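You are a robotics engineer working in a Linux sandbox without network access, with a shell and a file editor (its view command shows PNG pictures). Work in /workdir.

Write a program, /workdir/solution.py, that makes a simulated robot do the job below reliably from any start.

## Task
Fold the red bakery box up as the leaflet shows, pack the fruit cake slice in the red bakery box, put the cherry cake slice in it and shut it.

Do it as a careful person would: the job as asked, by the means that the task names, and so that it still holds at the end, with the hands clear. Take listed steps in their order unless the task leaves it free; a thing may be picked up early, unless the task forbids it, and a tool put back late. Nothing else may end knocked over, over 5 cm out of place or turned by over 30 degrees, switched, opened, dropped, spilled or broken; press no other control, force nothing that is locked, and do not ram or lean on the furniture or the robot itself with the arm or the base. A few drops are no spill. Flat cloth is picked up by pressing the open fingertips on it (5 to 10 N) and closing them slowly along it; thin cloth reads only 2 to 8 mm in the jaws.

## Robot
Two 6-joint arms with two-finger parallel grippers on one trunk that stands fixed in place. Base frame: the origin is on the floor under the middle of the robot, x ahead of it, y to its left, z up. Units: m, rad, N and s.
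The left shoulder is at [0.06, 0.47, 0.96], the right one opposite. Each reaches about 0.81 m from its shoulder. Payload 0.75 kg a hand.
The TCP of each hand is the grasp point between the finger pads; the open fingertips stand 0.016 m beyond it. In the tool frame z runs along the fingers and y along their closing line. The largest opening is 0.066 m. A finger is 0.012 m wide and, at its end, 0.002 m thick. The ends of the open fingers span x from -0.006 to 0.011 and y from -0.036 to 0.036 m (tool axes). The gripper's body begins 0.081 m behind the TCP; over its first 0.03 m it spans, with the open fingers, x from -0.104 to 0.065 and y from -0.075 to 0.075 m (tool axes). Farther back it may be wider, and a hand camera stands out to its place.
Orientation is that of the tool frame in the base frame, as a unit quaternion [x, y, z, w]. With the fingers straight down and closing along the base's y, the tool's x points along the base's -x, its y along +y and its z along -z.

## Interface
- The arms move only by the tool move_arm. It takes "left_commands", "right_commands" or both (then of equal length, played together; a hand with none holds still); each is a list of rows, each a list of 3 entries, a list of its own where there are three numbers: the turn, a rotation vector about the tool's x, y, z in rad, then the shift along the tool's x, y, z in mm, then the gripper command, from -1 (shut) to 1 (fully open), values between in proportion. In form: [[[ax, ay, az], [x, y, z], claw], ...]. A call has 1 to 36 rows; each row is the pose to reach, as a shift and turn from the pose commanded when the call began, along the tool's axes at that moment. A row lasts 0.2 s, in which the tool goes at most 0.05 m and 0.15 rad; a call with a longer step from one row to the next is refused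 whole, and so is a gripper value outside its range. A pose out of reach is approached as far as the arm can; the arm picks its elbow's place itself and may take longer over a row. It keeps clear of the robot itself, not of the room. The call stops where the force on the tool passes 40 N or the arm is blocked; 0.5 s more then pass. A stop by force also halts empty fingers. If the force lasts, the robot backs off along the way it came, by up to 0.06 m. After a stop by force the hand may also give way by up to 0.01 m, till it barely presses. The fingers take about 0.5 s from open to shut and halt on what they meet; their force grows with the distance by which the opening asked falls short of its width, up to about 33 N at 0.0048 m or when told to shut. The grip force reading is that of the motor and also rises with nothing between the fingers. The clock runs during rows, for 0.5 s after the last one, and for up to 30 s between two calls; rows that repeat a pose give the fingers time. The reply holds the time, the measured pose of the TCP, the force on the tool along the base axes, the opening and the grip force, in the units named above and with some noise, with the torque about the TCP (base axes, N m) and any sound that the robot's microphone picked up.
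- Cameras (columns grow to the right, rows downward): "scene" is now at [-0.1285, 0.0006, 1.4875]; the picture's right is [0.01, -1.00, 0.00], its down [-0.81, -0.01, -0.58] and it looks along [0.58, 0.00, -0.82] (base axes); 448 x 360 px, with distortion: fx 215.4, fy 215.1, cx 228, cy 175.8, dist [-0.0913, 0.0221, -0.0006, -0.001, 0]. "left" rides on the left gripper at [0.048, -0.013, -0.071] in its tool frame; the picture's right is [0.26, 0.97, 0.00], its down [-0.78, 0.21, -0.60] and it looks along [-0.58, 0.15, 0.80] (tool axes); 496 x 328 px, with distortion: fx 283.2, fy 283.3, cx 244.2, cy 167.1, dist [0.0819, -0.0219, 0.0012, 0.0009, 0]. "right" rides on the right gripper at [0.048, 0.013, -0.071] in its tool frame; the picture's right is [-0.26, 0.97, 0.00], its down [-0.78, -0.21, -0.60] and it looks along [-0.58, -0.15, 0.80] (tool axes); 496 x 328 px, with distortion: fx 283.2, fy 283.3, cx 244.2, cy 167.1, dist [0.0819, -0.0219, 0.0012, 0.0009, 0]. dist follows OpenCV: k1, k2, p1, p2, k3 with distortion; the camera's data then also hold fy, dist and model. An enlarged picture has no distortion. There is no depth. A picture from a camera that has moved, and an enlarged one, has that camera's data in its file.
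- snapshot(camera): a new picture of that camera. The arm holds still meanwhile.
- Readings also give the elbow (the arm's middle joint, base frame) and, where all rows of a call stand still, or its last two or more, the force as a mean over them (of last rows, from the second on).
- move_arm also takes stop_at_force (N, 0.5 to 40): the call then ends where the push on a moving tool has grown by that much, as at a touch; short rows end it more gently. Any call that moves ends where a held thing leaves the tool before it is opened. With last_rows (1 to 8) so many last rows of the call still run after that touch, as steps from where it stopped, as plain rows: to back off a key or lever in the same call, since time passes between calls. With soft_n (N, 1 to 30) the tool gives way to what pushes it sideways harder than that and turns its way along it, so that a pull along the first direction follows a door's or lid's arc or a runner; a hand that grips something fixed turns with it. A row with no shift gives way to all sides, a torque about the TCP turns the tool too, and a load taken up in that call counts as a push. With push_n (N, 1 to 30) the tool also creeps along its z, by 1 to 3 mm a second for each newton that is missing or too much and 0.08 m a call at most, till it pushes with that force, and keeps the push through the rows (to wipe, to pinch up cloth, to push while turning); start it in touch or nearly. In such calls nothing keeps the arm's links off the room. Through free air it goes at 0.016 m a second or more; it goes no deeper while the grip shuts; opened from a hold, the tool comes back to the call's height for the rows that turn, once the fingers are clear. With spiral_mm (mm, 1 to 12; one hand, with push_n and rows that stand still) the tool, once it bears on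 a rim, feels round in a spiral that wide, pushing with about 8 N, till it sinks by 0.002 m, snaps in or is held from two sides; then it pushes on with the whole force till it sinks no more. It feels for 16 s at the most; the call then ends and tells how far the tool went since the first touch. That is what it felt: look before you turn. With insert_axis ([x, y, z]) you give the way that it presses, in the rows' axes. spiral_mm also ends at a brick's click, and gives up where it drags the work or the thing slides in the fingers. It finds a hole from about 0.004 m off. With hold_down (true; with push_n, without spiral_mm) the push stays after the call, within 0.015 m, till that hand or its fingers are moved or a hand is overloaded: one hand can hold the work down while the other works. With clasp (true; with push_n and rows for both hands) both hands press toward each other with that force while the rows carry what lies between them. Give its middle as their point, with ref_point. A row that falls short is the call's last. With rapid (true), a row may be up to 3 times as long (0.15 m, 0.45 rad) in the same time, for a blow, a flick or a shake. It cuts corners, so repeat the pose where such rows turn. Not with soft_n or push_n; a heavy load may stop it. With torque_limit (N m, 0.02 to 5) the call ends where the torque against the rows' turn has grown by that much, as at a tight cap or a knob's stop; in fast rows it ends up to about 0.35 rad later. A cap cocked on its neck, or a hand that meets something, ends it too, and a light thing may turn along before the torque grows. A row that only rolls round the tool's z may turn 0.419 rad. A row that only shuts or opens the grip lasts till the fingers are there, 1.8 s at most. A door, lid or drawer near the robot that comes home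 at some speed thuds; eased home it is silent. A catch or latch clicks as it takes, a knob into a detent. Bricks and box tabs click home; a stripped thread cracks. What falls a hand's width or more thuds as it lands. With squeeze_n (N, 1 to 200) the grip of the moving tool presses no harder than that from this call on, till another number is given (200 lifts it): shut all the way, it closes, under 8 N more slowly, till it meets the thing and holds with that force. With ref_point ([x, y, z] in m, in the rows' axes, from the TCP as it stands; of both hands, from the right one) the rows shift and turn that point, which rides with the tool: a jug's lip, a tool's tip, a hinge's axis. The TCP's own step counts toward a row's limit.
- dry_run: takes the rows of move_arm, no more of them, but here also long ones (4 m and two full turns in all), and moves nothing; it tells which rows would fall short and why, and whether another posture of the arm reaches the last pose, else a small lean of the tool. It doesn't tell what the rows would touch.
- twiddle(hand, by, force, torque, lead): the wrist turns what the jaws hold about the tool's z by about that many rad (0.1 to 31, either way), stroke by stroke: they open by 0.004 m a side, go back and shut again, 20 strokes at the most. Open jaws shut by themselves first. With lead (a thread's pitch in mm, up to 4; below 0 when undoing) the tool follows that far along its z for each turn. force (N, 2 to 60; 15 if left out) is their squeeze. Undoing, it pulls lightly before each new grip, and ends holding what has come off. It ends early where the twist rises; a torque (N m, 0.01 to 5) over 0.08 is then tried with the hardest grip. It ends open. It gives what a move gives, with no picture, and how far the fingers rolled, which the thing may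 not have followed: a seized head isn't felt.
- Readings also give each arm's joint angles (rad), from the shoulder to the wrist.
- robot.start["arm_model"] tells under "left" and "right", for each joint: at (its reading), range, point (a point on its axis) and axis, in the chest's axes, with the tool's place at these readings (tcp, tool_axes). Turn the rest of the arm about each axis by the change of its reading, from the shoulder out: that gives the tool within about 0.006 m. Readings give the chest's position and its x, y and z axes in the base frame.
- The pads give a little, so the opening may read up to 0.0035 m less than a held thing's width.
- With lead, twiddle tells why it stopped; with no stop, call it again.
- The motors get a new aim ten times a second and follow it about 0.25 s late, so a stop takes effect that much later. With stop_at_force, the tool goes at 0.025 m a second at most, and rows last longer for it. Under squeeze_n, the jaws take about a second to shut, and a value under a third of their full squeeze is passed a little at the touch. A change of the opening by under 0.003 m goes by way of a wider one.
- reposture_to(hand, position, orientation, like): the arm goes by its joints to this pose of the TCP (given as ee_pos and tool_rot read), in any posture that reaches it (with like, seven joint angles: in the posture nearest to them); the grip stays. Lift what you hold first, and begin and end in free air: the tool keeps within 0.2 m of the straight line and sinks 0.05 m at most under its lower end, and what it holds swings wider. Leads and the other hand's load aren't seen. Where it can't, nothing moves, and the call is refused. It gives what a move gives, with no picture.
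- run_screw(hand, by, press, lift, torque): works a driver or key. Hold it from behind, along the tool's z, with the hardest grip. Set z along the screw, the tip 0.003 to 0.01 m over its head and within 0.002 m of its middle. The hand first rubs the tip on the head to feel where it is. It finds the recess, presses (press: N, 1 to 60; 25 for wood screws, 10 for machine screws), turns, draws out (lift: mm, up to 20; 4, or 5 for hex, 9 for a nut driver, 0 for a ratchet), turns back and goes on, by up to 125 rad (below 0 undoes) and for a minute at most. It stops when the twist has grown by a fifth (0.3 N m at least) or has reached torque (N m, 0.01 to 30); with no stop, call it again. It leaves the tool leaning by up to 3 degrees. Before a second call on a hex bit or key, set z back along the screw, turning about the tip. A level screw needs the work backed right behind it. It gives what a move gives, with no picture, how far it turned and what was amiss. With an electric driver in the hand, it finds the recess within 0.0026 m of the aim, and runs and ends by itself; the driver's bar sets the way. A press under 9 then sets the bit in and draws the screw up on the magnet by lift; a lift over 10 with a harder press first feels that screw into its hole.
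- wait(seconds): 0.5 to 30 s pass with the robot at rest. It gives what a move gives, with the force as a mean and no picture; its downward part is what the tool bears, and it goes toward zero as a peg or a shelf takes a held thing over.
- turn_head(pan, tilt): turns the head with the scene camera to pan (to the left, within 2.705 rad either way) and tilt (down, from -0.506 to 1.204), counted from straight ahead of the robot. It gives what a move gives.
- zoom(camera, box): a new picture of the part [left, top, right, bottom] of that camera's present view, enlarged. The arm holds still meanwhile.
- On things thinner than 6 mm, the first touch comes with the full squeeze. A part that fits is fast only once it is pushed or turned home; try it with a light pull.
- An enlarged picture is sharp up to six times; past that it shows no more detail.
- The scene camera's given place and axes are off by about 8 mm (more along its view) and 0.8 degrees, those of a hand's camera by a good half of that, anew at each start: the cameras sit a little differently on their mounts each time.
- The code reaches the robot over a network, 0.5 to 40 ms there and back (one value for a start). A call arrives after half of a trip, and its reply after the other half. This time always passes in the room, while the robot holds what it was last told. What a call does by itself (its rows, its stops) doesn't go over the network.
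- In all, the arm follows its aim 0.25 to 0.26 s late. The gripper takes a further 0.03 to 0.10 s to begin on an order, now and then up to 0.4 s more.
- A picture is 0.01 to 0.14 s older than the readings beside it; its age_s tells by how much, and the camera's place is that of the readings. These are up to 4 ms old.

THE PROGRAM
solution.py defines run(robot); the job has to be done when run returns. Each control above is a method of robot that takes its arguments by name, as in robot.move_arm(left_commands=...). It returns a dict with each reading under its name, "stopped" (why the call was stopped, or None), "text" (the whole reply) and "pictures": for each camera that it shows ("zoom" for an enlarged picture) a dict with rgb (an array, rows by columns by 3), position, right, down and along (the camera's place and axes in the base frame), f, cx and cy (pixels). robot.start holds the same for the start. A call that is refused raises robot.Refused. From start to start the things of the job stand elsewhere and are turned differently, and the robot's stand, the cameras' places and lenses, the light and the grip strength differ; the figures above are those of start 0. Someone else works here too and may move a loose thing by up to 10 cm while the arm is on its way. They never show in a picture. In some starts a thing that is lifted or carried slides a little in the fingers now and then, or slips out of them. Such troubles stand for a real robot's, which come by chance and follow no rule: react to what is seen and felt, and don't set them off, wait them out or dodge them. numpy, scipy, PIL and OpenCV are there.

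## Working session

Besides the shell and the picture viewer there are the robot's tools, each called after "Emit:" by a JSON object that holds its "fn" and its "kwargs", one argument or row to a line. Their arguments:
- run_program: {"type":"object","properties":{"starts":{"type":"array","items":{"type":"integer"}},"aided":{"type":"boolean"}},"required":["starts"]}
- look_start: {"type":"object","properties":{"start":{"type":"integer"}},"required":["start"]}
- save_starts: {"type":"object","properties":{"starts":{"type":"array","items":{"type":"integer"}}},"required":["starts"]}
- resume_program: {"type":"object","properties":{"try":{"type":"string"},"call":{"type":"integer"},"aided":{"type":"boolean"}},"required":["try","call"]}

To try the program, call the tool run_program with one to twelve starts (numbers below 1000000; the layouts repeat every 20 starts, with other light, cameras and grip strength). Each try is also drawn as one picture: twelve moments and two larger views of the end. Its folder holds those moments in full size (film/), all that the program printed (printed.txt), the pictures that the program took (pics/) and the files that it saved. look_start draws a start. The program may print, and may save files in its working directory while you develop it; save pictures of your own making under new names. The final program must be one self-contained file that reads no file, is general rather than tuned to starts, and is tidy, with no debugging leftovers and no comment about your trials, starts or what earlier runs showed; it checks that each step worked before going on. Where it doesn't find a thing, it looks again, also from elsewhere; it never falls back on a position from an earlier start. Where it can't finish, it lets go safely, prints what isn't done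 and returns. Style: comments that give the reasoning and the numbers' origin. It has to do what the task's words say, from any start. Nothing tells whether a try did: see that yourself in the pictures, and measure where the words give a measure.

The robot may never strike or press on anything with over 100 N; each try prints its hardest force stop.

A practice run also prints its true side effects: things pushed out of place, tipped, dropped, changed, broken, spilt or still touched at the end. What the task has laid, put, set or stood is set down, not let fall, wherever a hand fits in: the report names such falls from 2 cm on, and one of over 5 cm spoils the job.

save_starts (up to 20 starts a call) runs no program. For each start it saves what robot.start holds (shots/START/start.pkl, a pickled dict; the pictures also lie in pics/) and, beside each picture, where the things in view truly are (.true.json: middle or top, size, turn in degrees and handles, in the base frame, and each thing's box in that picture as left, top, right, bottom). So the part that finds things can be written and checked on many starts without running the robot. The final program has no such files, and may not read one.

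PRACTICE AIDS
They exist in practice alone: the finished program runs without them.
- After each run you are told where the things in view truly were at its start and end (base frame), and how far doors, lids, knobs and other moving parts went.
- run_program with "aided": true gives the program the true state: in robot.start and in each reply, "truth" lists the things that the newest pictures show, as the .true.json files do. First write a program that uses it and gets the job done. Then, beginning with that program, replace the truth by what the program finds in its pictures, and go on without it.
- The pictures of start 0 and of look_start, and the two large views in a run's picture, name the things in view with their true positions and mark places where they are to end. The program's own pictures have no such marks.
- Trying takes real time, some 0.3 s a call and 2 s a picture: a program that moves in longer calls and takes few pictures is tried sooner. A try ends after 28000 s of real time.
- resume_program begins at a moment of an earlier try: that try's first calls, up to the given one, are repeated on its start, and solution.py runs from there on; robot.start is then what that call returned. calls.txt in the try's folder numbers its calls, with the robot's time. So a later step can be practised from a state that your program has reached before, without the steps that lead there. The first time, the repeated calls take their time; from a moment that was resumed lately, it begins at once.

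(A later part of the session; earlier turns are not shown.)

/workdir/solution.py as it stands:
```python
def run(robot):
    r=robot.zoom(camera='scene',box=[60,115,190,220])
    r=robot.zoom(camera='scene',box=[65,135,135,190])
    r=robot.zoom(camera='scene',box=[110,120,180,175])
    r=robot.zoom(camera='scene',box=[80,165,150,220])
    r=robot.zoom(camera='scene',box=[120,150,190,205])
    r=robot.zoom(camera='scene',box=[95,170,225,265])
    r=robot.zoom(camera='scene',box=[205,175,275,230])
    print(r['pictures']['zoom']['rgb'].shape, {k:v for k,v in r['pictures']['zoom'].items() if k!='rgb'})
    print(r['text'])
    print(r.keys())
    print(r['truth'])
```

View /workdir/pics/leaf.png

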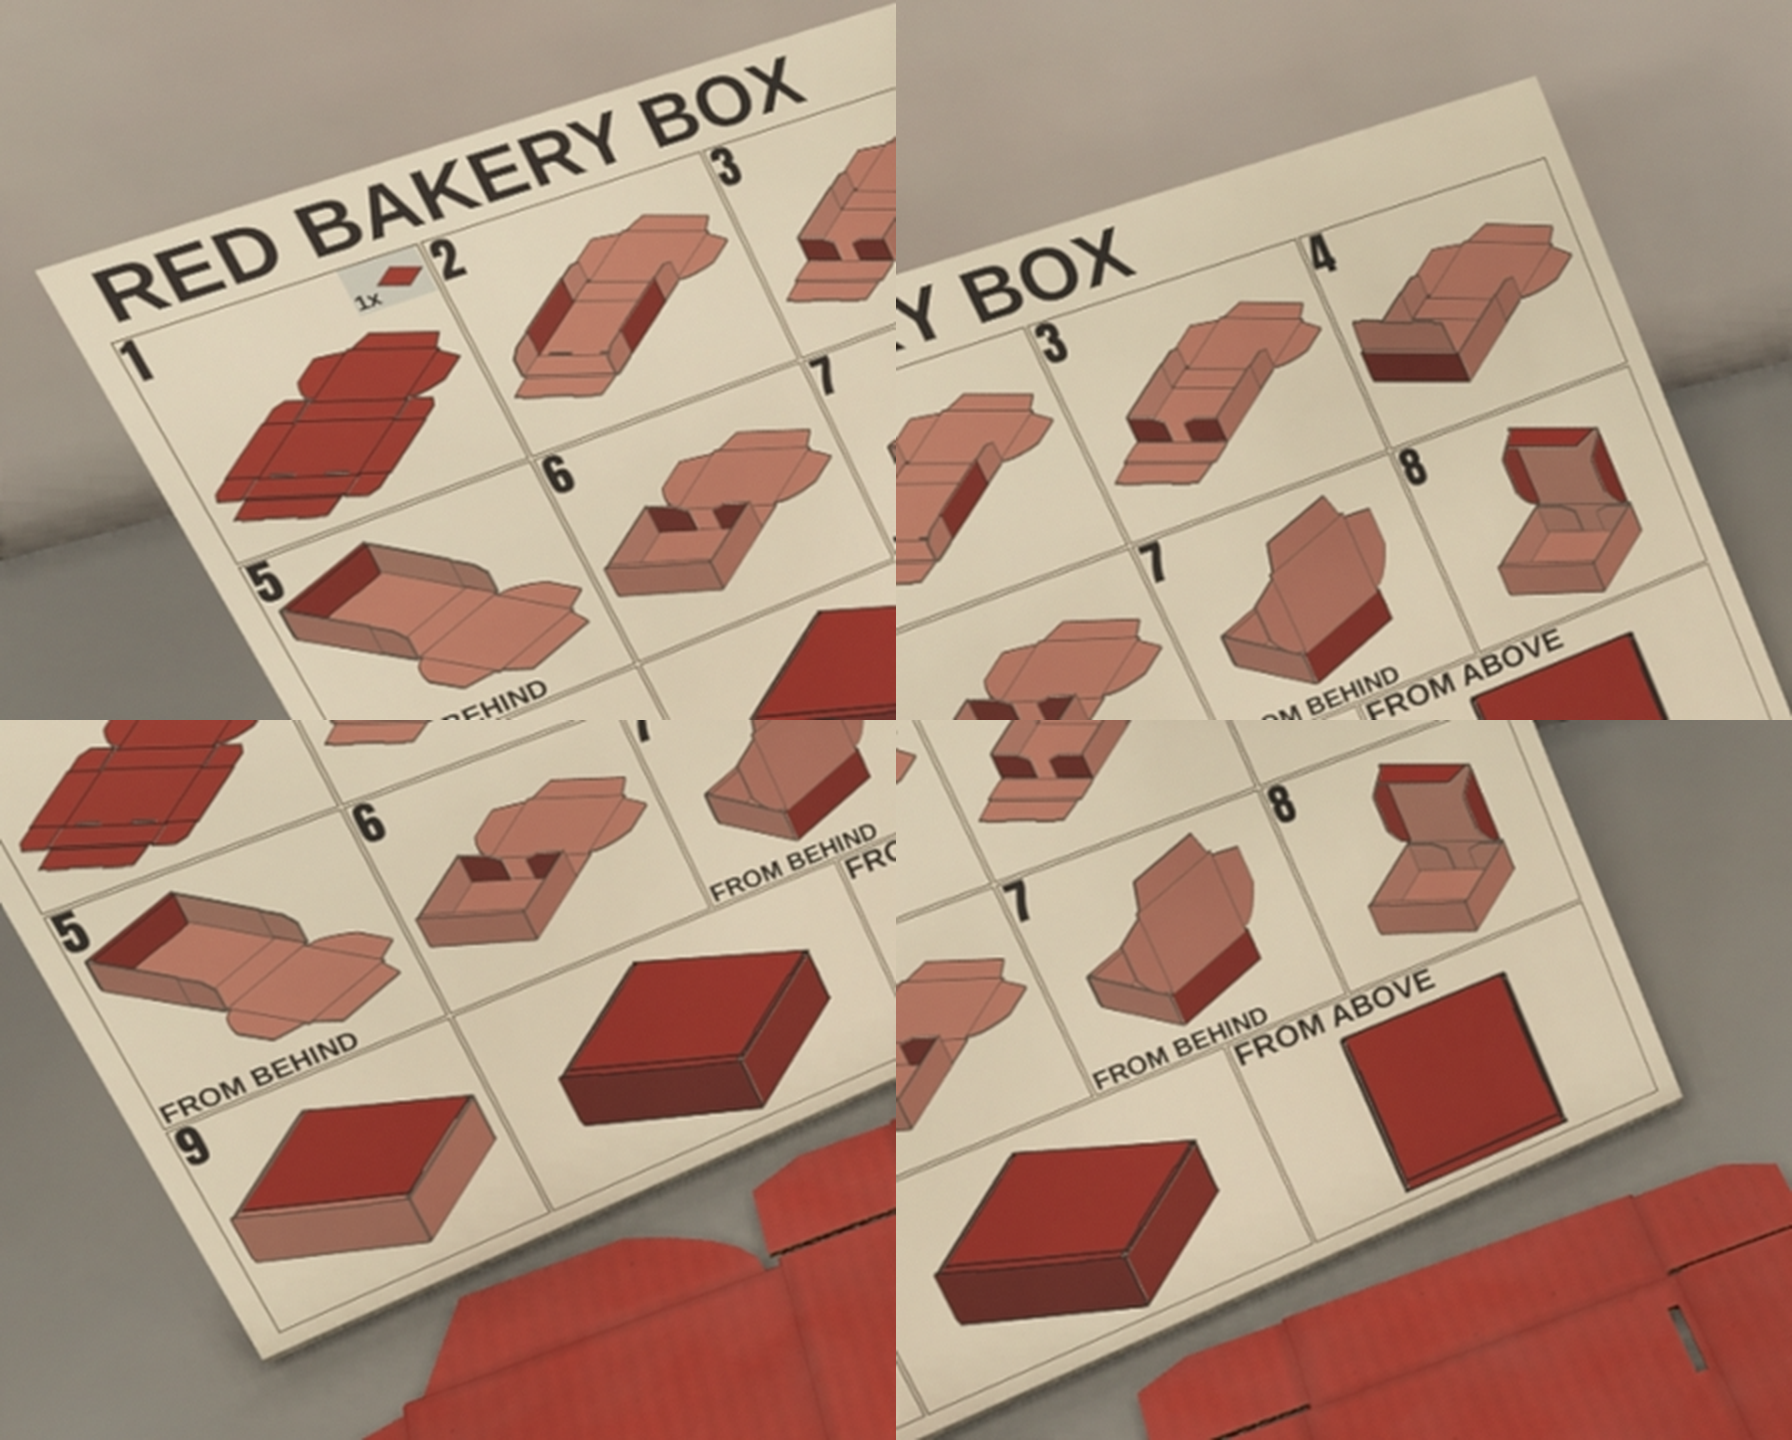

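View /workdir/pics/leaf2.png

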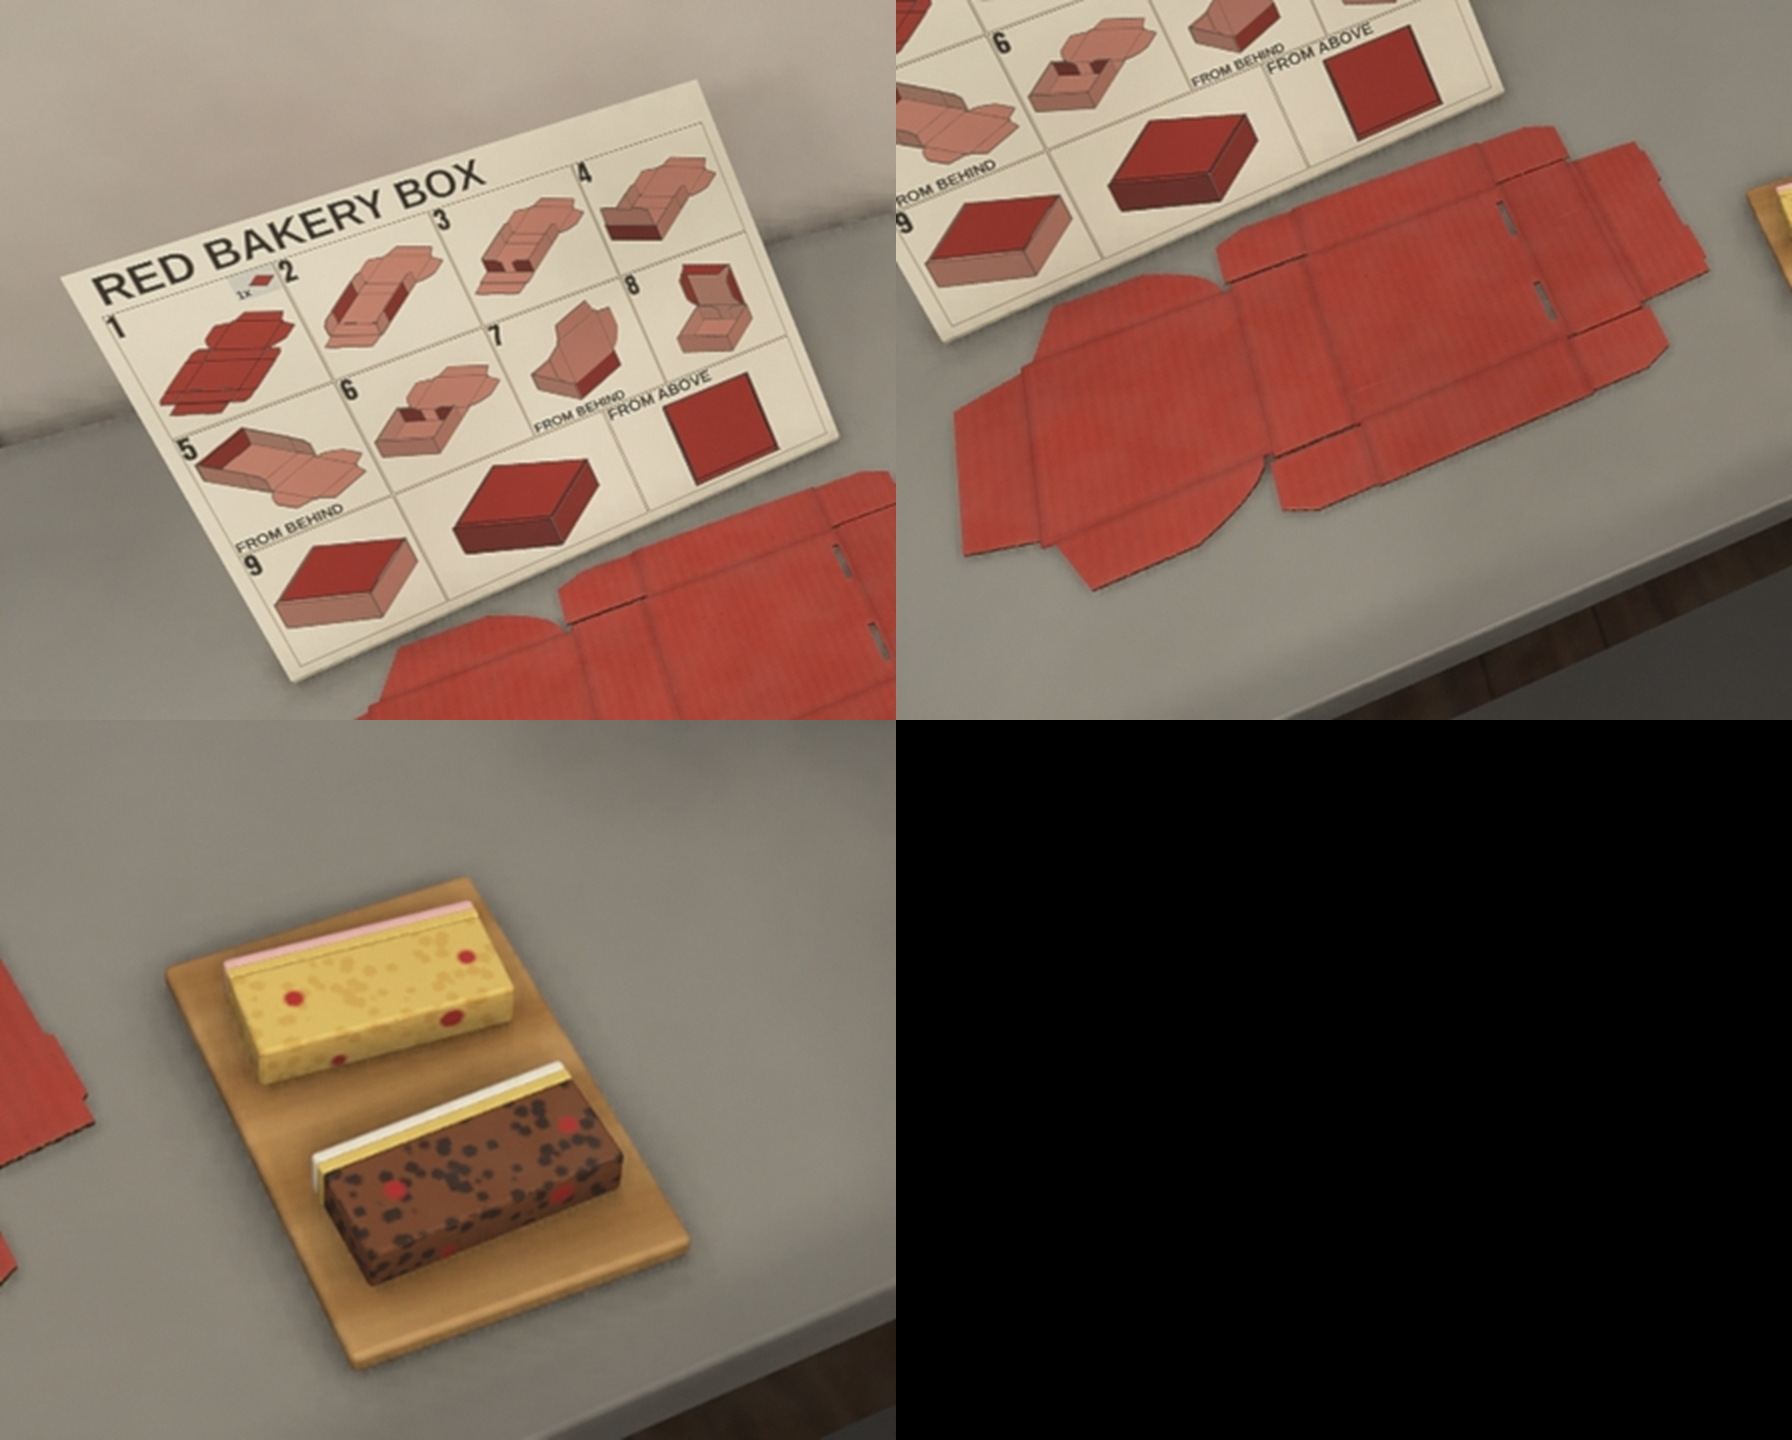

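```bash
cd /workdir; python3 - <<'E'
import json,numpy as np,collections
acc=collections.defaultdict(list)
for i in range(20):
    d={}
    for c in ['scene','left','right']:
        for x in json.load(open(f'/workdir/shots/{i}/pics/000_{c}.true.json'))['things']: d[x['name']]=x
    b=d['red bakery box']
    # refine yaw
    a=d['red bakery box lid']['centre'] if 'red bakery box lid' in d else d['red bakery box back wall']['centre']; f=d['red bakery box inner wall']['centre']
    v=np.array(a)-f; yaw=np.arctan2(v[1],v[0])-np.pi/2
    R=np.array([[np.cos(yaw),-np.sin(yaw),0],[np.sin(yaw),np.cos(yaw),0],[0,0,1]])
    c=np.array(b['centre']); c[2]=0.74
    for n,x in d.items():
        if 'pivot' in x and n.startswith('red'):
            acc[n].append(np.r_[R.T@(x['centre']-c),R.T@(x['pivot']-c),R.T@x['axis'],R.T@(x['handles'][0]-c) if 'handles' in x else [0,0,0]])
        if 'top' in x and n.startswith('red'): acc[n].append(np.r_[R.T@(x['top']-c),np.zeros(9)])
    print(i,[ (n,x['centre'],x.get('size'),x.get('yaw')) for n,x in d.items() if not n.startswith('red') and 'slice' not in n])
np.set_printoptions(precision=1,suppress=True,linewidth=200)
for n,v in acc.items():
    v=np.array(v); m=v.mean(0)
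    print(f'{n:35s}',len(v),'c',m[:3]*1000,'p',m[3:6]*1000,'ax',m[6:9],'h',m[9:]*1000,'sd',v.std(0)[:2]*1000)
E
```

```text
0 []
1 []
2 [('serving board', [0.505, -0.006, 0.745], [0.13, 0.19, 0.01], -47.0)]Traceback (most recent call last):
  File "<stdin>", line 9, in <module>
KeyError: 'red bakery box inner wall'
```

View /workdir/runs/003_start10/film.png

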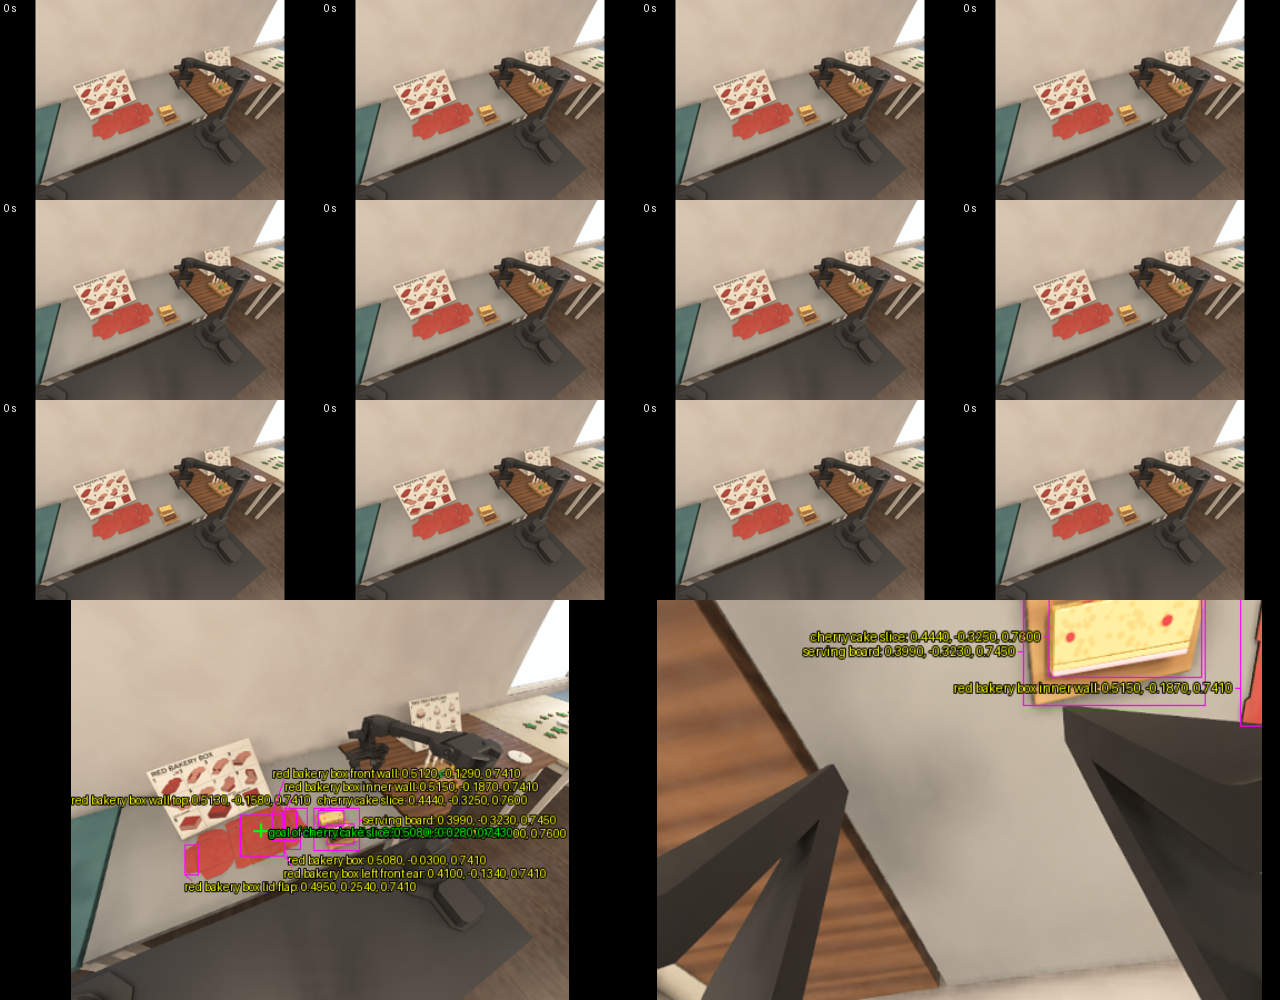

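```bash
cd /workdir; python3 - <<'E'
import json,numpy as np,collections
acc=collections.defaultdict(list)
for i in range(20):
    d={}
    for c in ['scene','left','right']:
        for x in json.load(open(f'/workdir/shots/{i}/pics/000_{c}.true.json'))['things']: d[x['name']]=x
    b=d['red bakery box']
    c=np.array(b['centre']); c[2]=0.74
    num=0
    for n,s in [('lid',1),('lid flap',1),('back wall',1),('inner wall',-1),('front wall',-1),('wall top',-1)]:
        if 'red bakery box '+n in d:
            v=s*(np.array(d['red bakery box '+n]['centre'])-c); num=num+v*np.linalg.norm(v)
    yaw=np.arctan2(num[1],num[0])-np.pi/2 if not np.isscalar(num) else np.radians(b['yaw'])
    R=np.array([[np.cos(yaw),-np.sin(yaw),0],[np.sin(yaw),np.cos(yaw),0],[0,0,1]])
    for n,x in d.items():
        if 'pivot' in x and n.startswith('red'):
            acc[n].append(np.r_[R.T@(x['centre']-c),R.T@(x['pivot']-c),R.T@x['axis'],R.T@(x['handles'][0]-c) if 'handles' in x else [0,0,0]])
        if 'top' in x and n.startswith('red'): acc[n].append(np.r_[R.T@(x['top']-c),np.zeros(9)])
    f=R.T@(d['fruit cake slice']['centre']-c);g=R.T@(d['cherry cake slice']['centre']-c)
    print(i,round(np.degrees(yaw),1),len(d),(f*1000).round(),(g*1000).round(),d['fruit cake slice']['yaw']-b['yaw'])
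np.set_printoptions(precision=1,suppress=True,linewidth=200)
for n,v in acc.items():
    v=np.array(v); m=v.mean(0)
    print(f'{n:35s}',len(v),'c',m[:3]*1000,'p',m[3:6]*1000,'ax',m[6:9],'h',m[9:]*1000,'sd',v.std(0)[:2]*1000)
E
```

```text
0 32.0 16 [  20. -317.   20.] [ 110. -319.   20.] -88.0
1 58.6 16 [-181. -254.   20.] [-100. -292.   20.] -113.0
2 57.7 16 [-141. -231.   20.] [ -54. -254.   20.] -102.0
3 56.1 16 [-167. -237.   20.] [ -92. -287.   20.] -120.0
4 -5.1 16 [  -9. -311.   20.] [  75. -346.   20.] -109.0
5 44.3 16 [   7. -254.   20.] [  97. -247.   20.] -82.0
6 29.5 16 [ -20. -331.   20.] [  67. -354.   20.] -101.0
7 67.6 16 [-243. -209.   20.] [-164. -251.   20.] -115.0
8 44.6 16 [ -12. -297.   20.] [  74. -323.   20.] -104.0
9 13.0 16 [  54. -269.   20.] [ 141. -247.   20.] -73.0
10 2.5 12 [-167. -283.   20.] [ -77. -292.   20.] -93.0
11 55.5 16 [ -88. -260.   20.] [  -2. -285.   20.] -103.0
12 39.3 16 [-130. -287.   20.] [ -42. -306.   20.] -99.0
13 62.6 16 [-255. -239.   20.] [-166. -244.   20.] -90.0
14 66.8 16 [-206. -209.   20.] [-121. -237.   20.] -105.0
15 16.9 16 [  -6. -339.   20.] [  80. -311.   20.] -69.0
16 64.1 16 [-245. -227.   20.] [-167. -272.   20.] -117.0
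17 8.8 16 [-164. -289.   20.] [ -78. -314.   20.] -103.0
18 18.9 16 [  42. -269.   20.] [ 124. -233.   20.] -63.0
19 -15.2 16 [  93. -347.   20.] [ 177. -313.   20.] -65.0
red bakery box inside               20 c [0.  1.8 3. ] p [0. 0. 0.] ax [0. 0. 0.] h [0. 0. 0.] sd [0.4 0.4]
red bakery box back wall            19 c [-0.1 99.7  1. ] p [-0.1 74.   1. ] ax [ 1. -0.  0.] h [0. 0. 0.] sd [0.3 0.4]
red bakery box left side            19 c [-102.3    0.     1. ] p [-76.6   0.1   1. ] ax [0. 1. 0.] h [0. 0. 0.] sd [0.4 0.4]
red bakery box left back ear        16 c [-102.    99.3    1. ] p [-102.7   70.9    1. ] ax [ 1. -0.  0.] h [-91.8 121.2   1. ] sd [0.4 0.4]
red bakery box front wall           20 c [ -0.1 -99.7   1. ] p [ -0.  -74.1   1. ] ax [-1.  0.  0.] h [0. 0. 0.] sd [0.4 0.5]
red bakery box right side           18 c [102.1  -0.2   1. ] p [76.4 -0.1  1. ] ax [-0. -1.  0.] h [0. 0. 0.] sd [0.4 0.3]
red bakery box right back ear       18 c [102.1  99.2   1. ] p [102.7  70.5   1. ] ax [ 1. -0.  0.] h [ 97.7 121.1   1. ] sd [0.4 0.4]
red bakery box left front ear       19 c [-102.1  -99.9    1. ] p [-102.9  -70.7    1. ] ax [-1.  0.  0.] h [ -91.9 -122.6    1. ] sd [0.4 0.4]
red bakery box wall top             19 c [  -0.  -128.7    1. ] p [  -0.1 -125.     1. ] ax [-1.  0.  0.] h [0. 0. 0.] sd [0.4 0.4]
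red bakery box lid                  17 c [  0.1 194.3   1. ] p [  0.2 125.2   1. ] ax [ 1. -0.  0.] h [0. 0. 0.] sd [0.4 0.4]
red bakery box right front ear      11 c [ 101.9 -100.1    1. ] p [102.7 -70.7   1. ] ax [-1.  0.  0.] h [  97.6 -122.7    1. ] sd [0.5 0.4]
red bakery box inner wall           14 c [   0.  -157.2    1. ] p [  -0.  -131.9    1. ] ax [-1.  0.  0.] h [  -0.1 -174.3    1. ] sd [0.3 0.4]
red bakery box right lid wing       13 c [ 91.4 197.3   1. ] p [ 72.  194.3   1. ] ax [-0. -1.  0.] h [107.1 209.3   1. ] sd [0.5 0.4]
red bakery box left lid wing        11 c [-91.3 197.5   1. ] p [-71.8 194.3   1. ] ax [0. 1. 0.] h [-106.7  209.4    1. ] sd [0.4 0.3]
red bakery box lid flap             3 c [ -0.3 284.3   1. ] p [  0.  263.2   1. ] ax [ 1. -0.  0.] h [  0.2 298.4   1. ] sd [0.1 0.1]
```

```bash
mkdir -p /workdir/dev; cd /workdir; cat > dev/base.py <<'E'
import time, pickle, json
import numpy as np, cv2
from scipy.spatial.transform import Rotation as Rot, Slerp
np.set_printoptions(precision=4, suppress=True, linewidth=200)
def unit(v):
    v=np.asarray(v,float); return v/np.linalg.norm(v)
def frame(z,y):
    z=unit(z); y=unit(np.asarray(y,float)-z*np.dot(z,y)); return np.column_stack([np.cross(y,z),y,z])
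def rv(R): return Rot.from_matrix(R).as_rotvec()
def rm(v): return Rot.from_rotvec(np.asarray(v,float)).as_matrix()
def meas(r,h): return np.array(r[h+'_ee_pos']), Rot.from_quat(r[h+'_tool_rot']).as_matrix()
E
cat dev/base.py > solution.py; cat >> solution.py <<'E'
def run(robot):
    s=robot.start
    def show(r,h,p,R):
        mp,mR=meas(r,h); print(h,'t',r['time_s'],'err',(mp-p)*1000,np.degrees(rv(mR@R.T)),'F',r[h+'_ft_force'],r[h+'_joint angles'],r['stopped'])
    r=robot.turn_head(pan=0,tilt=0.8)
    print(r['text']); print(r.keys(), r['pictures'].keys())
    p=np.array([0.3,-0.1,1.15]); R=frame([0,1,0.0],[1,0,0])
    R=frame([0,1,0],[0.8,0,0.6])
    try:
        r=robot.reposture_to(hand='right',position=p.tolist(),orientation=Rot.from_matrix(R).as_quat().tolist())
    except robot.Refused as e: print('REF',e)
    print(r['text']); show(r,'right',p,R)
    def z():
        q=robot.snapshot(camera='scene')['pictures']['scene']
        mp,mR=meas(r,'right'); d=mp-mR[:,2]*0.05-q['position']
        u=q['cx']+q['f']*d@q['right']/(d@q['along']); v=q['cy']+q['f']*d@q['down']/(d@q['along'])
        robot.zoom(camera='scene',box=[int(u-56),int(v-45),int(u+56),int(v+45)])
    z()
    for k in range(3):
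        r=robot.move_arm(right_commands=[[[0,0,np.pi/2*(i+1)/6*(1 if k!=1 else 0)],[0,0,0],1 if k<1 else -1] for i in range(6)])
        R=R@rm([0,0,np.pi/2*(1 if k!=1 else 0)])
        print(r['text'],r['pictures'].keys()); show(r,'right',p,R)
        z()
    robot.snapshot(camera='right')
    r=robot.dry_run(right_commands=[[[0,0,0],[0,0,600],1]])
    print(r)
    r=robot.wait(seconds=1); print(r['text'])
E
```

```text
(no output)
```

Emit:
{"fn": "run_program", "kwargs": {
  "starts": [4]
}}

```text
start 4: the program ran to its end; ended at 11 s after 16 calls; force stops 0; side effects: none; picture: runs/004_start4/film.png
truly, at the start (base frame, m): red bakery box middle [0.422, -0.005, 0.741], turned -5.0 degrees; fruit cake slice middle [0.386, -0.314, 0.76], turned -114.0 degrees; red bakery box inside top [0.422, -0.003, 0.743], turned -5.0 degrees; cherry cake slice middle [0.466, -0.356, 0.76], turned -121.0 degrees; serving board middle [0.426, -0.335, 0.745], turned -117.0 degrees; red bakery box left back ear middle [0.329, 0.103, 0.741], turned to 0.0 degrees (shut 90.0, open 0.0); red bakery box left side middle [0.32, 0.004, 0.741], turned to -0.0 degrees (shut 90.0, open 0.0); red bakery box inner wall middle [0.408, -0.161, 0.741], turned to 0.0 degrees (shut 90.0, open 0.0); red bakery box back wall middle [0.431, 0.094, 0.741], turned to -0.0 degrees (shut 90.0, open 0.0); red bakery box wall top middle [0.411, -0.133, 0.741], turned to -0.0 degrees (shut 90.0, open 0.0); red bakery box left lid wing middle [0.349, 0.2, 0.741], turned to 0.0 degrees (shut 90.0, open 0.0); red bakery box left front ear middle [0.312, -0.096, 0.741], turned to -0.0 degrees (shut 90.0, open 0.0); red bakery box front wall middle [0.413, -0.104, 0.741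], turned to -0.0 degrees (shut 90.0, open 0.0); red bakery box lid middle [0.439, 0.189, 0.741], turned to 0.0 degrees (shut 90.0, open 0.0); red bakery box right front ear middle [0.515, -0.114, 0.741], turned to -0.0 degrees (shut 90.0, open 0.0); red bakery box right back ear middle [0.533, 0.085, 0.741], turned to 0.0 degrees (shut 90.0, open 0.0)
truly, at the end (base frame, m): red bakery box middle [0.422, -0.005, 0.741], turned -5.0 degrees; fruit cake slice middle [0.386, -0.314, 0.76], turned -114.0 degrees; red bakery box inside top [0.422, -0.003, 0.743], turned -5.0 degrees; cherry cake slice middle [0.466, -0.356, 0.76], turned -121.0 degrees; red bakery box left back ear middle [0.329, 0.103, 0.741], turned to 0.0 degrees (shut 90.0, open 0.0); red bakery box left side middle [0.32, 0.004, 0.741], turned to -0.0 degrees (shut 90.0, open 0.0); red bakery box back wall middle [0.431, 0.094, 0.741], turned to -0.0 degrees (shut 90.0, open 0.0); red bakery box left lid wing middle [0.349, 0.2, 0.741], turned to 0.0 degrees (shut 90.0, open 0.0); red bakery box left front ear middle [0.312, -0.096, 0.741], turned to -0.0 degrees (shut 90.0, open 0.0); red bakery box lid middle [0.439, 0.189, 0.741], turned to 0.0 degrees (shut 90.0, open 0.0); red bakery box front wall middle [0.413, -0.104, 0.741], turned to -0.0 degrees (shut 90.0, open 0.0); red bakery box wall top middle [0.411, -0.133, 0.741], turned to -0.0 degrees (shut 90.0, open 0.0); red bakery box right back ear middle [0.533, 0.085, 0.741], turned to 0.0 degrees (shut 90.0, open 0.0); red bakery box right side middle [0.524, -0.014, 0.741], turned to -0.0 degrees (shut 90.0, open 0.0); red bakery box inner wall middle [0.408, -0.161, 0.741], turned to 0.0 degrees (shut 90.0, open 0.0); red bakery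 box right lid wing middle [0.531, 0.184, 0.741], turned to 0.0 degrees (shut 90.0, open 0.0)
truly, parts that move: red bakery box left back ear turns from 90 (shut) to 0 (open) degrees: 0 at the start, 0 to 0 on the way, 0 at the end; red bakery box left side turns from 90 (shut) to 0 (open) degrees: -0 at the start, -0 to -0 on the way, -0 at the end; red bakery box inner wall turns from 90 (shut) to 0 (open) degrees: 0 at the start, 0 to 0 on the way, 0 at the end; red bakery box back wall turns from 90 (shut) to 0 (open) degrees: -0 at the start, -0 to -0 on the way, -0 at the end; red bakery box wall top turns from 90 (shut) to 0 (open) degrees: -0 at the start, -0 to -0 on the way, -0 at the end; red bakery box left lid wing turns from 90 (shut) to 0 (open) degrees: 0 at the start, 0 to 0 on the way, 0 at the end; red bakery box left front ear turns from 90 (shut) to 0 (open) degrees: -0 at the start, -0 to -0 on the way, -0 at the end; red bakery box front wall turns from 90 (shut) to 0 (open) degrees: -0 at the start, -0 to -0 on the way, -0 at the end
0.0, 0.0, 1.0]]
head pan, tilt: [-0.002, 0.799] dict_keys([])
right t 8.0 err [  3.7   2.6 -12.9] [-1.307   0.9482  0.0769] F [7.8, 5.7, -1.4] [0.618, -0.112, 0.0, 2.107, 1.831, 1.005, 2.021] None
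time_s: 9.6
left_ee_pos: [0.2858, 0.0514, 1.0578]
left_tool_rot: [0.0, 1.0, 0.006, -0.003]
left_ft_force: [-0.9, 0.2, -1.7]
left_torque: [-0.03, -0.12, 0.05]
left_grip_width: 0.0657
left_grip_force: 0.0
left_joint angles: [1.075, 0.445, 0.0, 0.949, 0.0, 1.759, 1.075]
left_elbow: [0.1495, 0.3096, 1.2036]
right_ee_pos: [0.3038, -0.0979, 1.1363]
right_tool_rot: [0.697, -0.146, -0.143, -0.687]
right_ft_force: [10.9, 6.8, 0.5]
right_torque: [-0.03, -0.11, 0.22]
right_grip_width: 0.0
right_grip_force: 26.0
right_joint angles: [0.616, -0.113, 0.0, 2.114, 1.843, 1.007, 3.049]
right_elbow: [0.0811, -0.4557, 1.2653]
right hand out of reach, approached as far as the arm can: row 5 (row 5: joint 6 at its end (1 is at the shoulder); short by 0.001 m and 0.262 rad)
right joints allow a turn about the tool's z of: [0.0, -6.109]
chest position: [-0.0001, 0.0001, 0.9601]
chest axes: [[1.0, 0.0, 0.0], [0.0, 1.0, 0.0], [0.0, 0.0, 1.0]]
head pan, tilt: [-0.002, 0.799] dict_keys([])
right t 9.6 err [  3.8   2.1 -13.7] [ -0.843  -29.5401   0.1466] F [10.9, 6.8, 0.5] [0.616, -0.113, 0.0, 2.114, 1.843, 1.007, 3.049] None
{'stopped': None, 'text': 'right hand would fall short: row 1 (row 1: the arm would meet the other arm; short by 0.406 m and 0.0 rad; no clear posture reaches the last pose from here)', 'right hand would fall short': 'row 1 (row 1: the arm would meet the other arm; short by 0.406 m and 0.0 rad; no clear posture reaches the last pose from here)', 'pictures': {}}
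time_s: 11.2
left_ee_pos: [0.2859, 0.0514, 1.0579]
left_tool_rot: [0.0, 1.0, 0.006, -0.003]
left_ft_force: [-1.4, 0.8, -1.0]
left_mean force: [-0.55, 0.59, -1.0]
left_torque: [0.0, -0.1, 0.02]
left_grip_width: 0.0657
left_grip_force: 0.0
left_joint angles: [1.075, 0.445, 0.0, 0.949, 0.0, 1.759, 1.075]
left_elbow: [0.1495, 0.3096, 1.2036]
right_ee_pos: [0.3036, -0.098, 1.1361]
right_tool_rot: [0.697, -0.148, -0.143, -0.687]
right_ft_force: [9.5, 5.4, -0.6]
right_mean force: [10.64, 6.13, -0.15]
right_torque: [-0.01, -0.1, 0.23]
right_grip_width: 0.0
right_grip_force: 25.6
right_joint angles: [0.616, -0.113, 0.0, 2.115, 1.843, 1.007, 3.049]
right_elbow: [0.0811, -0.4557, 1.2653]
chest position: [-0.0001, 0.0001, 0.9601]
chest axes: [[1.0, 0.0, 0.0], [0.0, 1.0, 0.0], [0.0, 0.0, 1.0]]
head pan, tilt: [-0.002, 0.799]
```

```bash
cd /workdir; cat > dev/mont.py <<'E'
import sys,glob
from PIL import Image, ImageDraw
# usage: mont.py cols scale files...
cols=int(sys.argv[1]); sc=float(sys.argv[2]); fs=sys.argv[3:]
ims=[Image.open(f).convert('RGB') for f in fs]
w=int(max(i.width for i in ims)*sc); h=int(max(i.height for i in ims)*sc)
W=Image.new('RGB',(w*cols,h*((len(ims)+cols-1)//cols)))
for i,(f,im) in enumerate(zip(fs,ims)):
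    im=im.resize((int(im.width*sc),int(im.height*sc)),Image.LANCZOS); ImageDraw.Draw(im).text((3,3),f.split('/')[-1][:-4],fill=(0,255,0)); W.paste(im,((i%cols)*w,(i//cols)*h))
W.save('/workdir/pics/m.png')
E
ls runs/004_start4/pics | grep png | tr '\n' ' '; grep -E "^right t|^dict" runs/004_start4/printed.txt; python3 dev/mont.py 3 1.2 runs/004_start4/pics/*zoom.png runs/004_start4/pics/0[1-9]*right.png runs/004_start4/pics/003_scene.png
```

```text
000_left.png 000_right.png 000_scene.png 003_scene.png 004_zoom.png 006_scene.png 007_zoom.png 009_scene.png 010_zoom.png 012_scene.png 013_zoom.png 014_right.png dict_keys(['stopped', 'text', 'time_s', 'left_ee_pos', 'left_tool_rot', 'left_ft_force', 'left_torque', 'left_grip_width', 'left_grip_force', 'left_joint angles', 'left_elbow', 'right_ee_pos', 'right_tool_rot', 'right_ft_force', 'right_torque', 'right_grip_width', 'right_grip_force', 'right_joint angles', 'right_elbow', 'chest position', 'chest axes', 'head pan, tilt', 'pictures']) dict_keys([])
right t 4.0 err [  4.6   2.7 -12.7] [-1.1596  0.8697  0.2174] F [11.3, 6.9, 0.2] [0.614, -0.108, 0.0, 2.101, 1.829, 1.012, 0.45] None
right t 5.8 err [  4.3   2.9 -12.7] [-1.204   0.538   0.0256] F [6.8, 7.2, -0.2] [0.618, -0.112, 0.0, 2.105, 1.834, 1.005, 2.014] None
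right t 8.0 err [  3.7   2.6 -12.9] [-1.307   0.9482  0.0769] F [7.8, 5.7, -1.4] [0.618, -0.112, 0.0, 2.107, 1.831, 1.005, 2.021] None
right t 9.6 err [  3.8   2.1 -13.7] [ -0.843  -29.5401   0.1466] F [10.9, 6.8, 0.5] [0.616, -0.113, 0.0, 2.114, 1.843, 1.007, 3.049] None
```

View /workdir/pics/m.png

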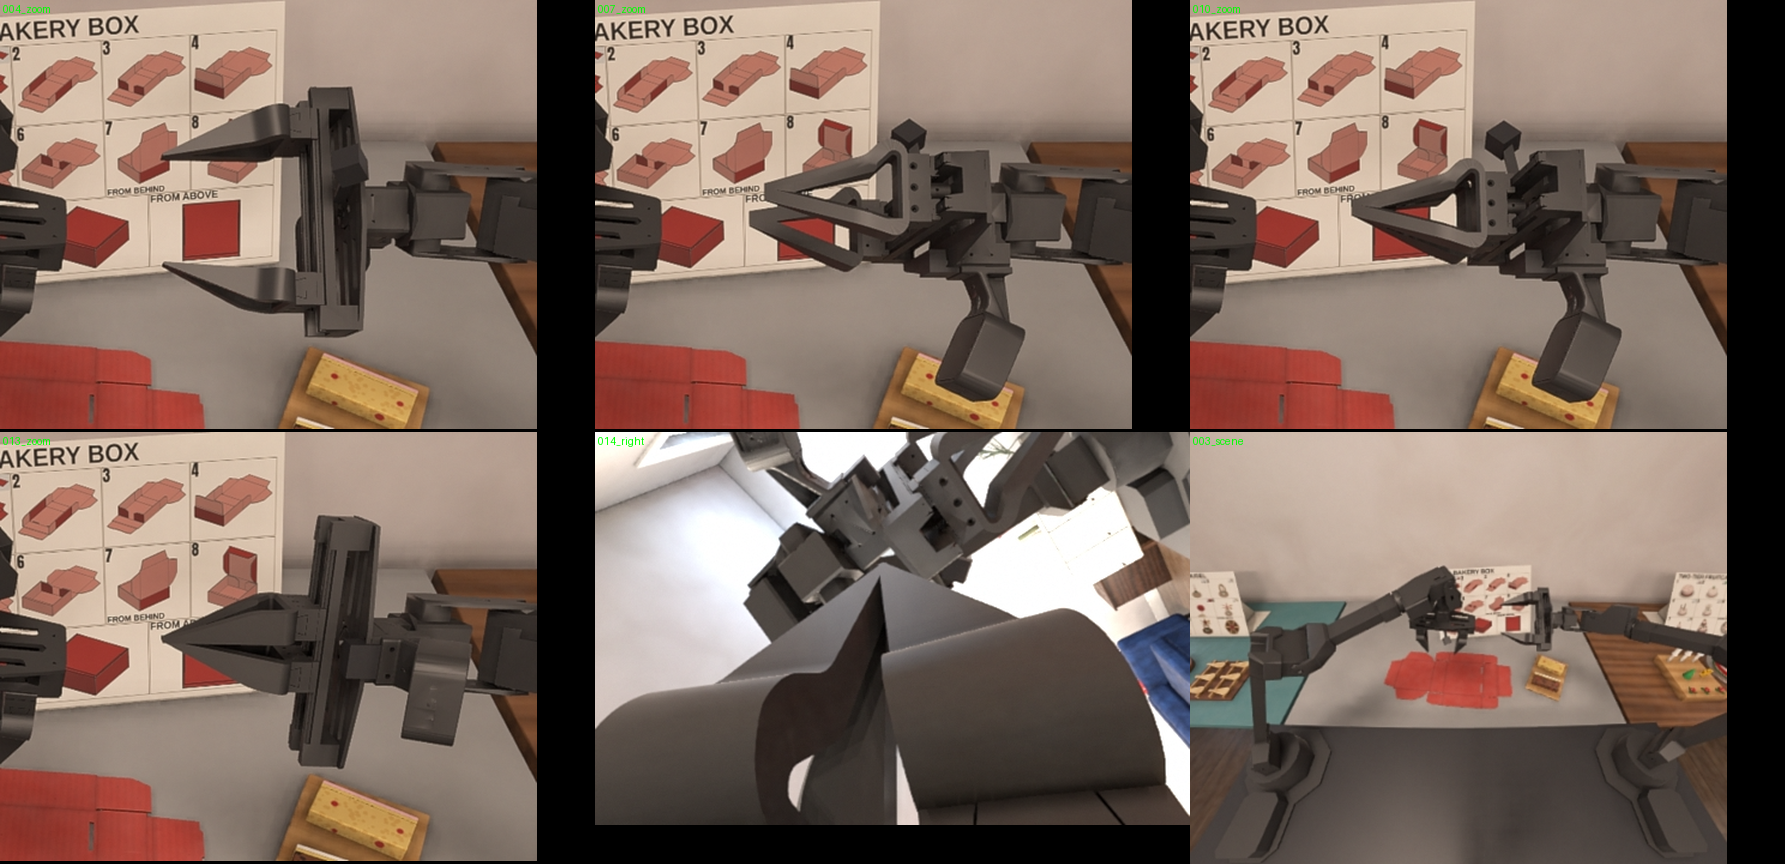

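```bash
cd /workdir; cat >> dev/base.py <<'E'
SH={'left':np.array([0.06,0.47,0.96]),'right':np.array([0.06,-0.47,0.96])}
MIR={'left':np.array([-1,1,1,-1,1,-1.]),'right':np.ones(6)}
UP=np.hypot(0.06,0.3); UPA=np.arctan2(0.06,0.3); FORE=0.3; HAND=0.1997
R0=np.array([[0,0,1.],[0,1,0],[-1,0,0]])
QLO=np.array([-3.054,-1.815,0.035,-3.054,-1.832,-3.054]); QHI=np.array([3.054,1.221,3.106,3.054,2.199,3.054])
def Rx(a): c,s=np.cos(a),np.sin(a); return np.array([[1,0,0],[0,c,-s],[0,s,c]])
def Ry(a): c,s=np.cos(a),np.sin(a); return np.array([[c,0,s],[0,1,0],[-s,0,c]])
def Rz(a): c,s=np.cos(a),np.sin(a); return np.array([[c,-s,0],[s,c,0],[0,0,1]])
def chain(h,q):
    A=Rz(q[0]); e=SH[h]+A@Ry(q[1])@np.array([0.06,0,0.3])
    B=A@Ry(q[1]+q[2]-np.pi/2); w=e+B[:,0]*FORE
    C=B@Rx(q[3]); D=C@Ry(q[4]); R=D@Rx(q[5])@R0; p=w+R[:,2]*HAND
    return p,R,np.array([[0,0,1],A[:,1],A[:,1],B[:,0],C[:,1],D[:,0]]),np.array([SH[h],SH[h],e,w,w,w])
def fk(h,q): return chain(h,q)[:2]
def jac(h,q):
    p,R,ax,pt=chain(h,q); return np.vstack([np.cross(ax,p-pt).T,ax.T])
def ik(h,p,R,near=None):
    w=p-R[:,2]*HAND-SH[h]; q0=np.arctan2(w[1],w[0]); r=np.hypot(w[0],w[1]); d=np.hypot(r,w[2])
    if d>UP+FORE-1e-4: return None
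    a=np.arccos((UP**2+d*d-FORE**2)/(2*UP*d)); b=np.arccos((UP**2+FORE**2-d*d)/(2*UP*FORE))
    q1=np.arctan2(r,w[2])-a-UPA; q2=np.pi-b+UPA
    M=(Rz(q0)@Ry(q1+q2-np.pi/2)).T@R@R0.T
    q4=np.arccos(np.clip(M[0,0],-1,1)); q3=np.arctan2(M[1,0],-M[2,0]); q5=np.arctan2(M[0,1],M[0,2])
    wrap=lambda x:(x+np.pi)%(2*np.pi)-np.pi
    c=[np.array([q0,q1,q2,q3,q4,q5]),np.array([q0,q1,q2,wrap(q3+np.pi),-q4,wrap(q5+np.pi)])]
    return c[0] if near is None else min(c,key=lambda x:np.abs(x-near).sum())
def qread(r,h): return np.delete(np.array(r[h+'_joint angles']),2)*MIR[h]
def q7(h,q): return np.insert(q*MIR[h],2,0).tolist()
E
cat dev/base.py > solution.py; cat >> solution.py <<'E'
def run(robot):
    rng=np.random.default_rng(1); log=[]
    cmd={}
    def rand(h):
        while True:
            p=np.array([rng.uniform(.3,.55),rng.uniform(.1,.3)*(1 if h=='left' else -1),rng.uniform(.82,.9)])
            if h=='left' and p[0]>0.45: continue
            o=unit((p-SH[h])*[1,1,0]); R=rm(np.r_[rng.normal(0,.35,2),0])@frame([o[0]*.4,o[1]*.4,-1],[-o[1],o[0],0])@Rz(rng.uniform(-1.7,1.7))
            q=ik(h,p,R)
            if q is not None and q[2]>0.6 and abs(q[3])<1.5 and .3<q[4]<2 and R[2,2]<-0.6: return p,R
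    for h in SH:
        p,R=rand(h); cmd[h]=(p,R)
        r=robot.reposture_to(hand=h,position=p.tolist(),orientation=Rot.from_matrix(R).as_quat().tolist(),like=q7(h,ik(h,p,R)))
    def go(t,n):
        kw={}
        for h in t:
            p0,Rr=cmd[h]; p,R=t[h]
            kw[h+'_commands']=[[(rv(Rr.T@R)*(i+1)/n).tolist(),(Rr.T@(p-p0)*1000*(i+1)/n).tolist(),1] for i in range(n)]
            cmd[h]=t[h]
        r=robot.move_arm(**kw); log.append((dict(cmd),{k:v for k,v in r.items() if k!='pictures'}))
    for k in range(12):
        t={h:rand(h) for h in SH}; go(t,26)
        go(t,3)
        for j in range(8):
            s=[.002,.005,.02][k%3]
            t={h:(t[h][0]+rng.normal(0,s,3)*[1,1,.5],rm(rng.normal(0,s*2,3))@t[h][1]) for h in SH}; go(t,4)
    for ax in range(3):
        for sg in (1,-1):
            for j in range(8):
                t={h:(t[h][0]+np.eye(3)[ax]*sg*.002,t[h][1]) for h in SH}; go(t,1)
    pickle.dump(log,open('log.pkl','wb'))
E
python3 - <<'E'
import sys; sys.path.insert(0,'/workdir/dev')
from base import *
for i in range(3):
  s=pickle.load(open(f'/workdir/shots/{i}/start.pkl','rb'))
  for h in SH:
    q=qread(s,h); p,R=fk(h,q); mp,mR=meas(s,h); print(p-mp,rv(R@mR.T),ik(h,mp,mR)-q)
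E
```

```text
[ 0.0002 -0.0006  0.0001] [-0.0013  0.0002 -0.0019] [ 0.0002 -0.0015  0.0024  0.0009 -0.0001 -0.0018]
[ 0.0005 -0.0001  0.0006] [-0.0007 -0.0018  0.0008] [-0.0003  0.0003  0.0017 -0.0004 -0.0001  0.0006]
[ 0.0001 -0.0002  0.0002] [ 0.0007  0.0002 -0.0012] [ 0.0005 -0.0007  0.0017 -0.0005 -0.0015 -0.0007]
[ 0.0006 -0.      0.    ] [-0.0009  0.0004  0.002 ] [-0.0012 -0.0015  0.0021  0.001  -0.0006  0.0005]
[0.0003 0.0003 0.0006] [-0.0004 -0.0014  0.001 ] [-0.0011  0.0005  0.0014 -0.0002 -0.0004 -0.0001]
[-0.0003  0.0006 -0.0008] [-0.0019  0.0002  0.002 ] [-0.0014 -0.0032  0.0029  0.0009 -0.0014  0.0005]
```

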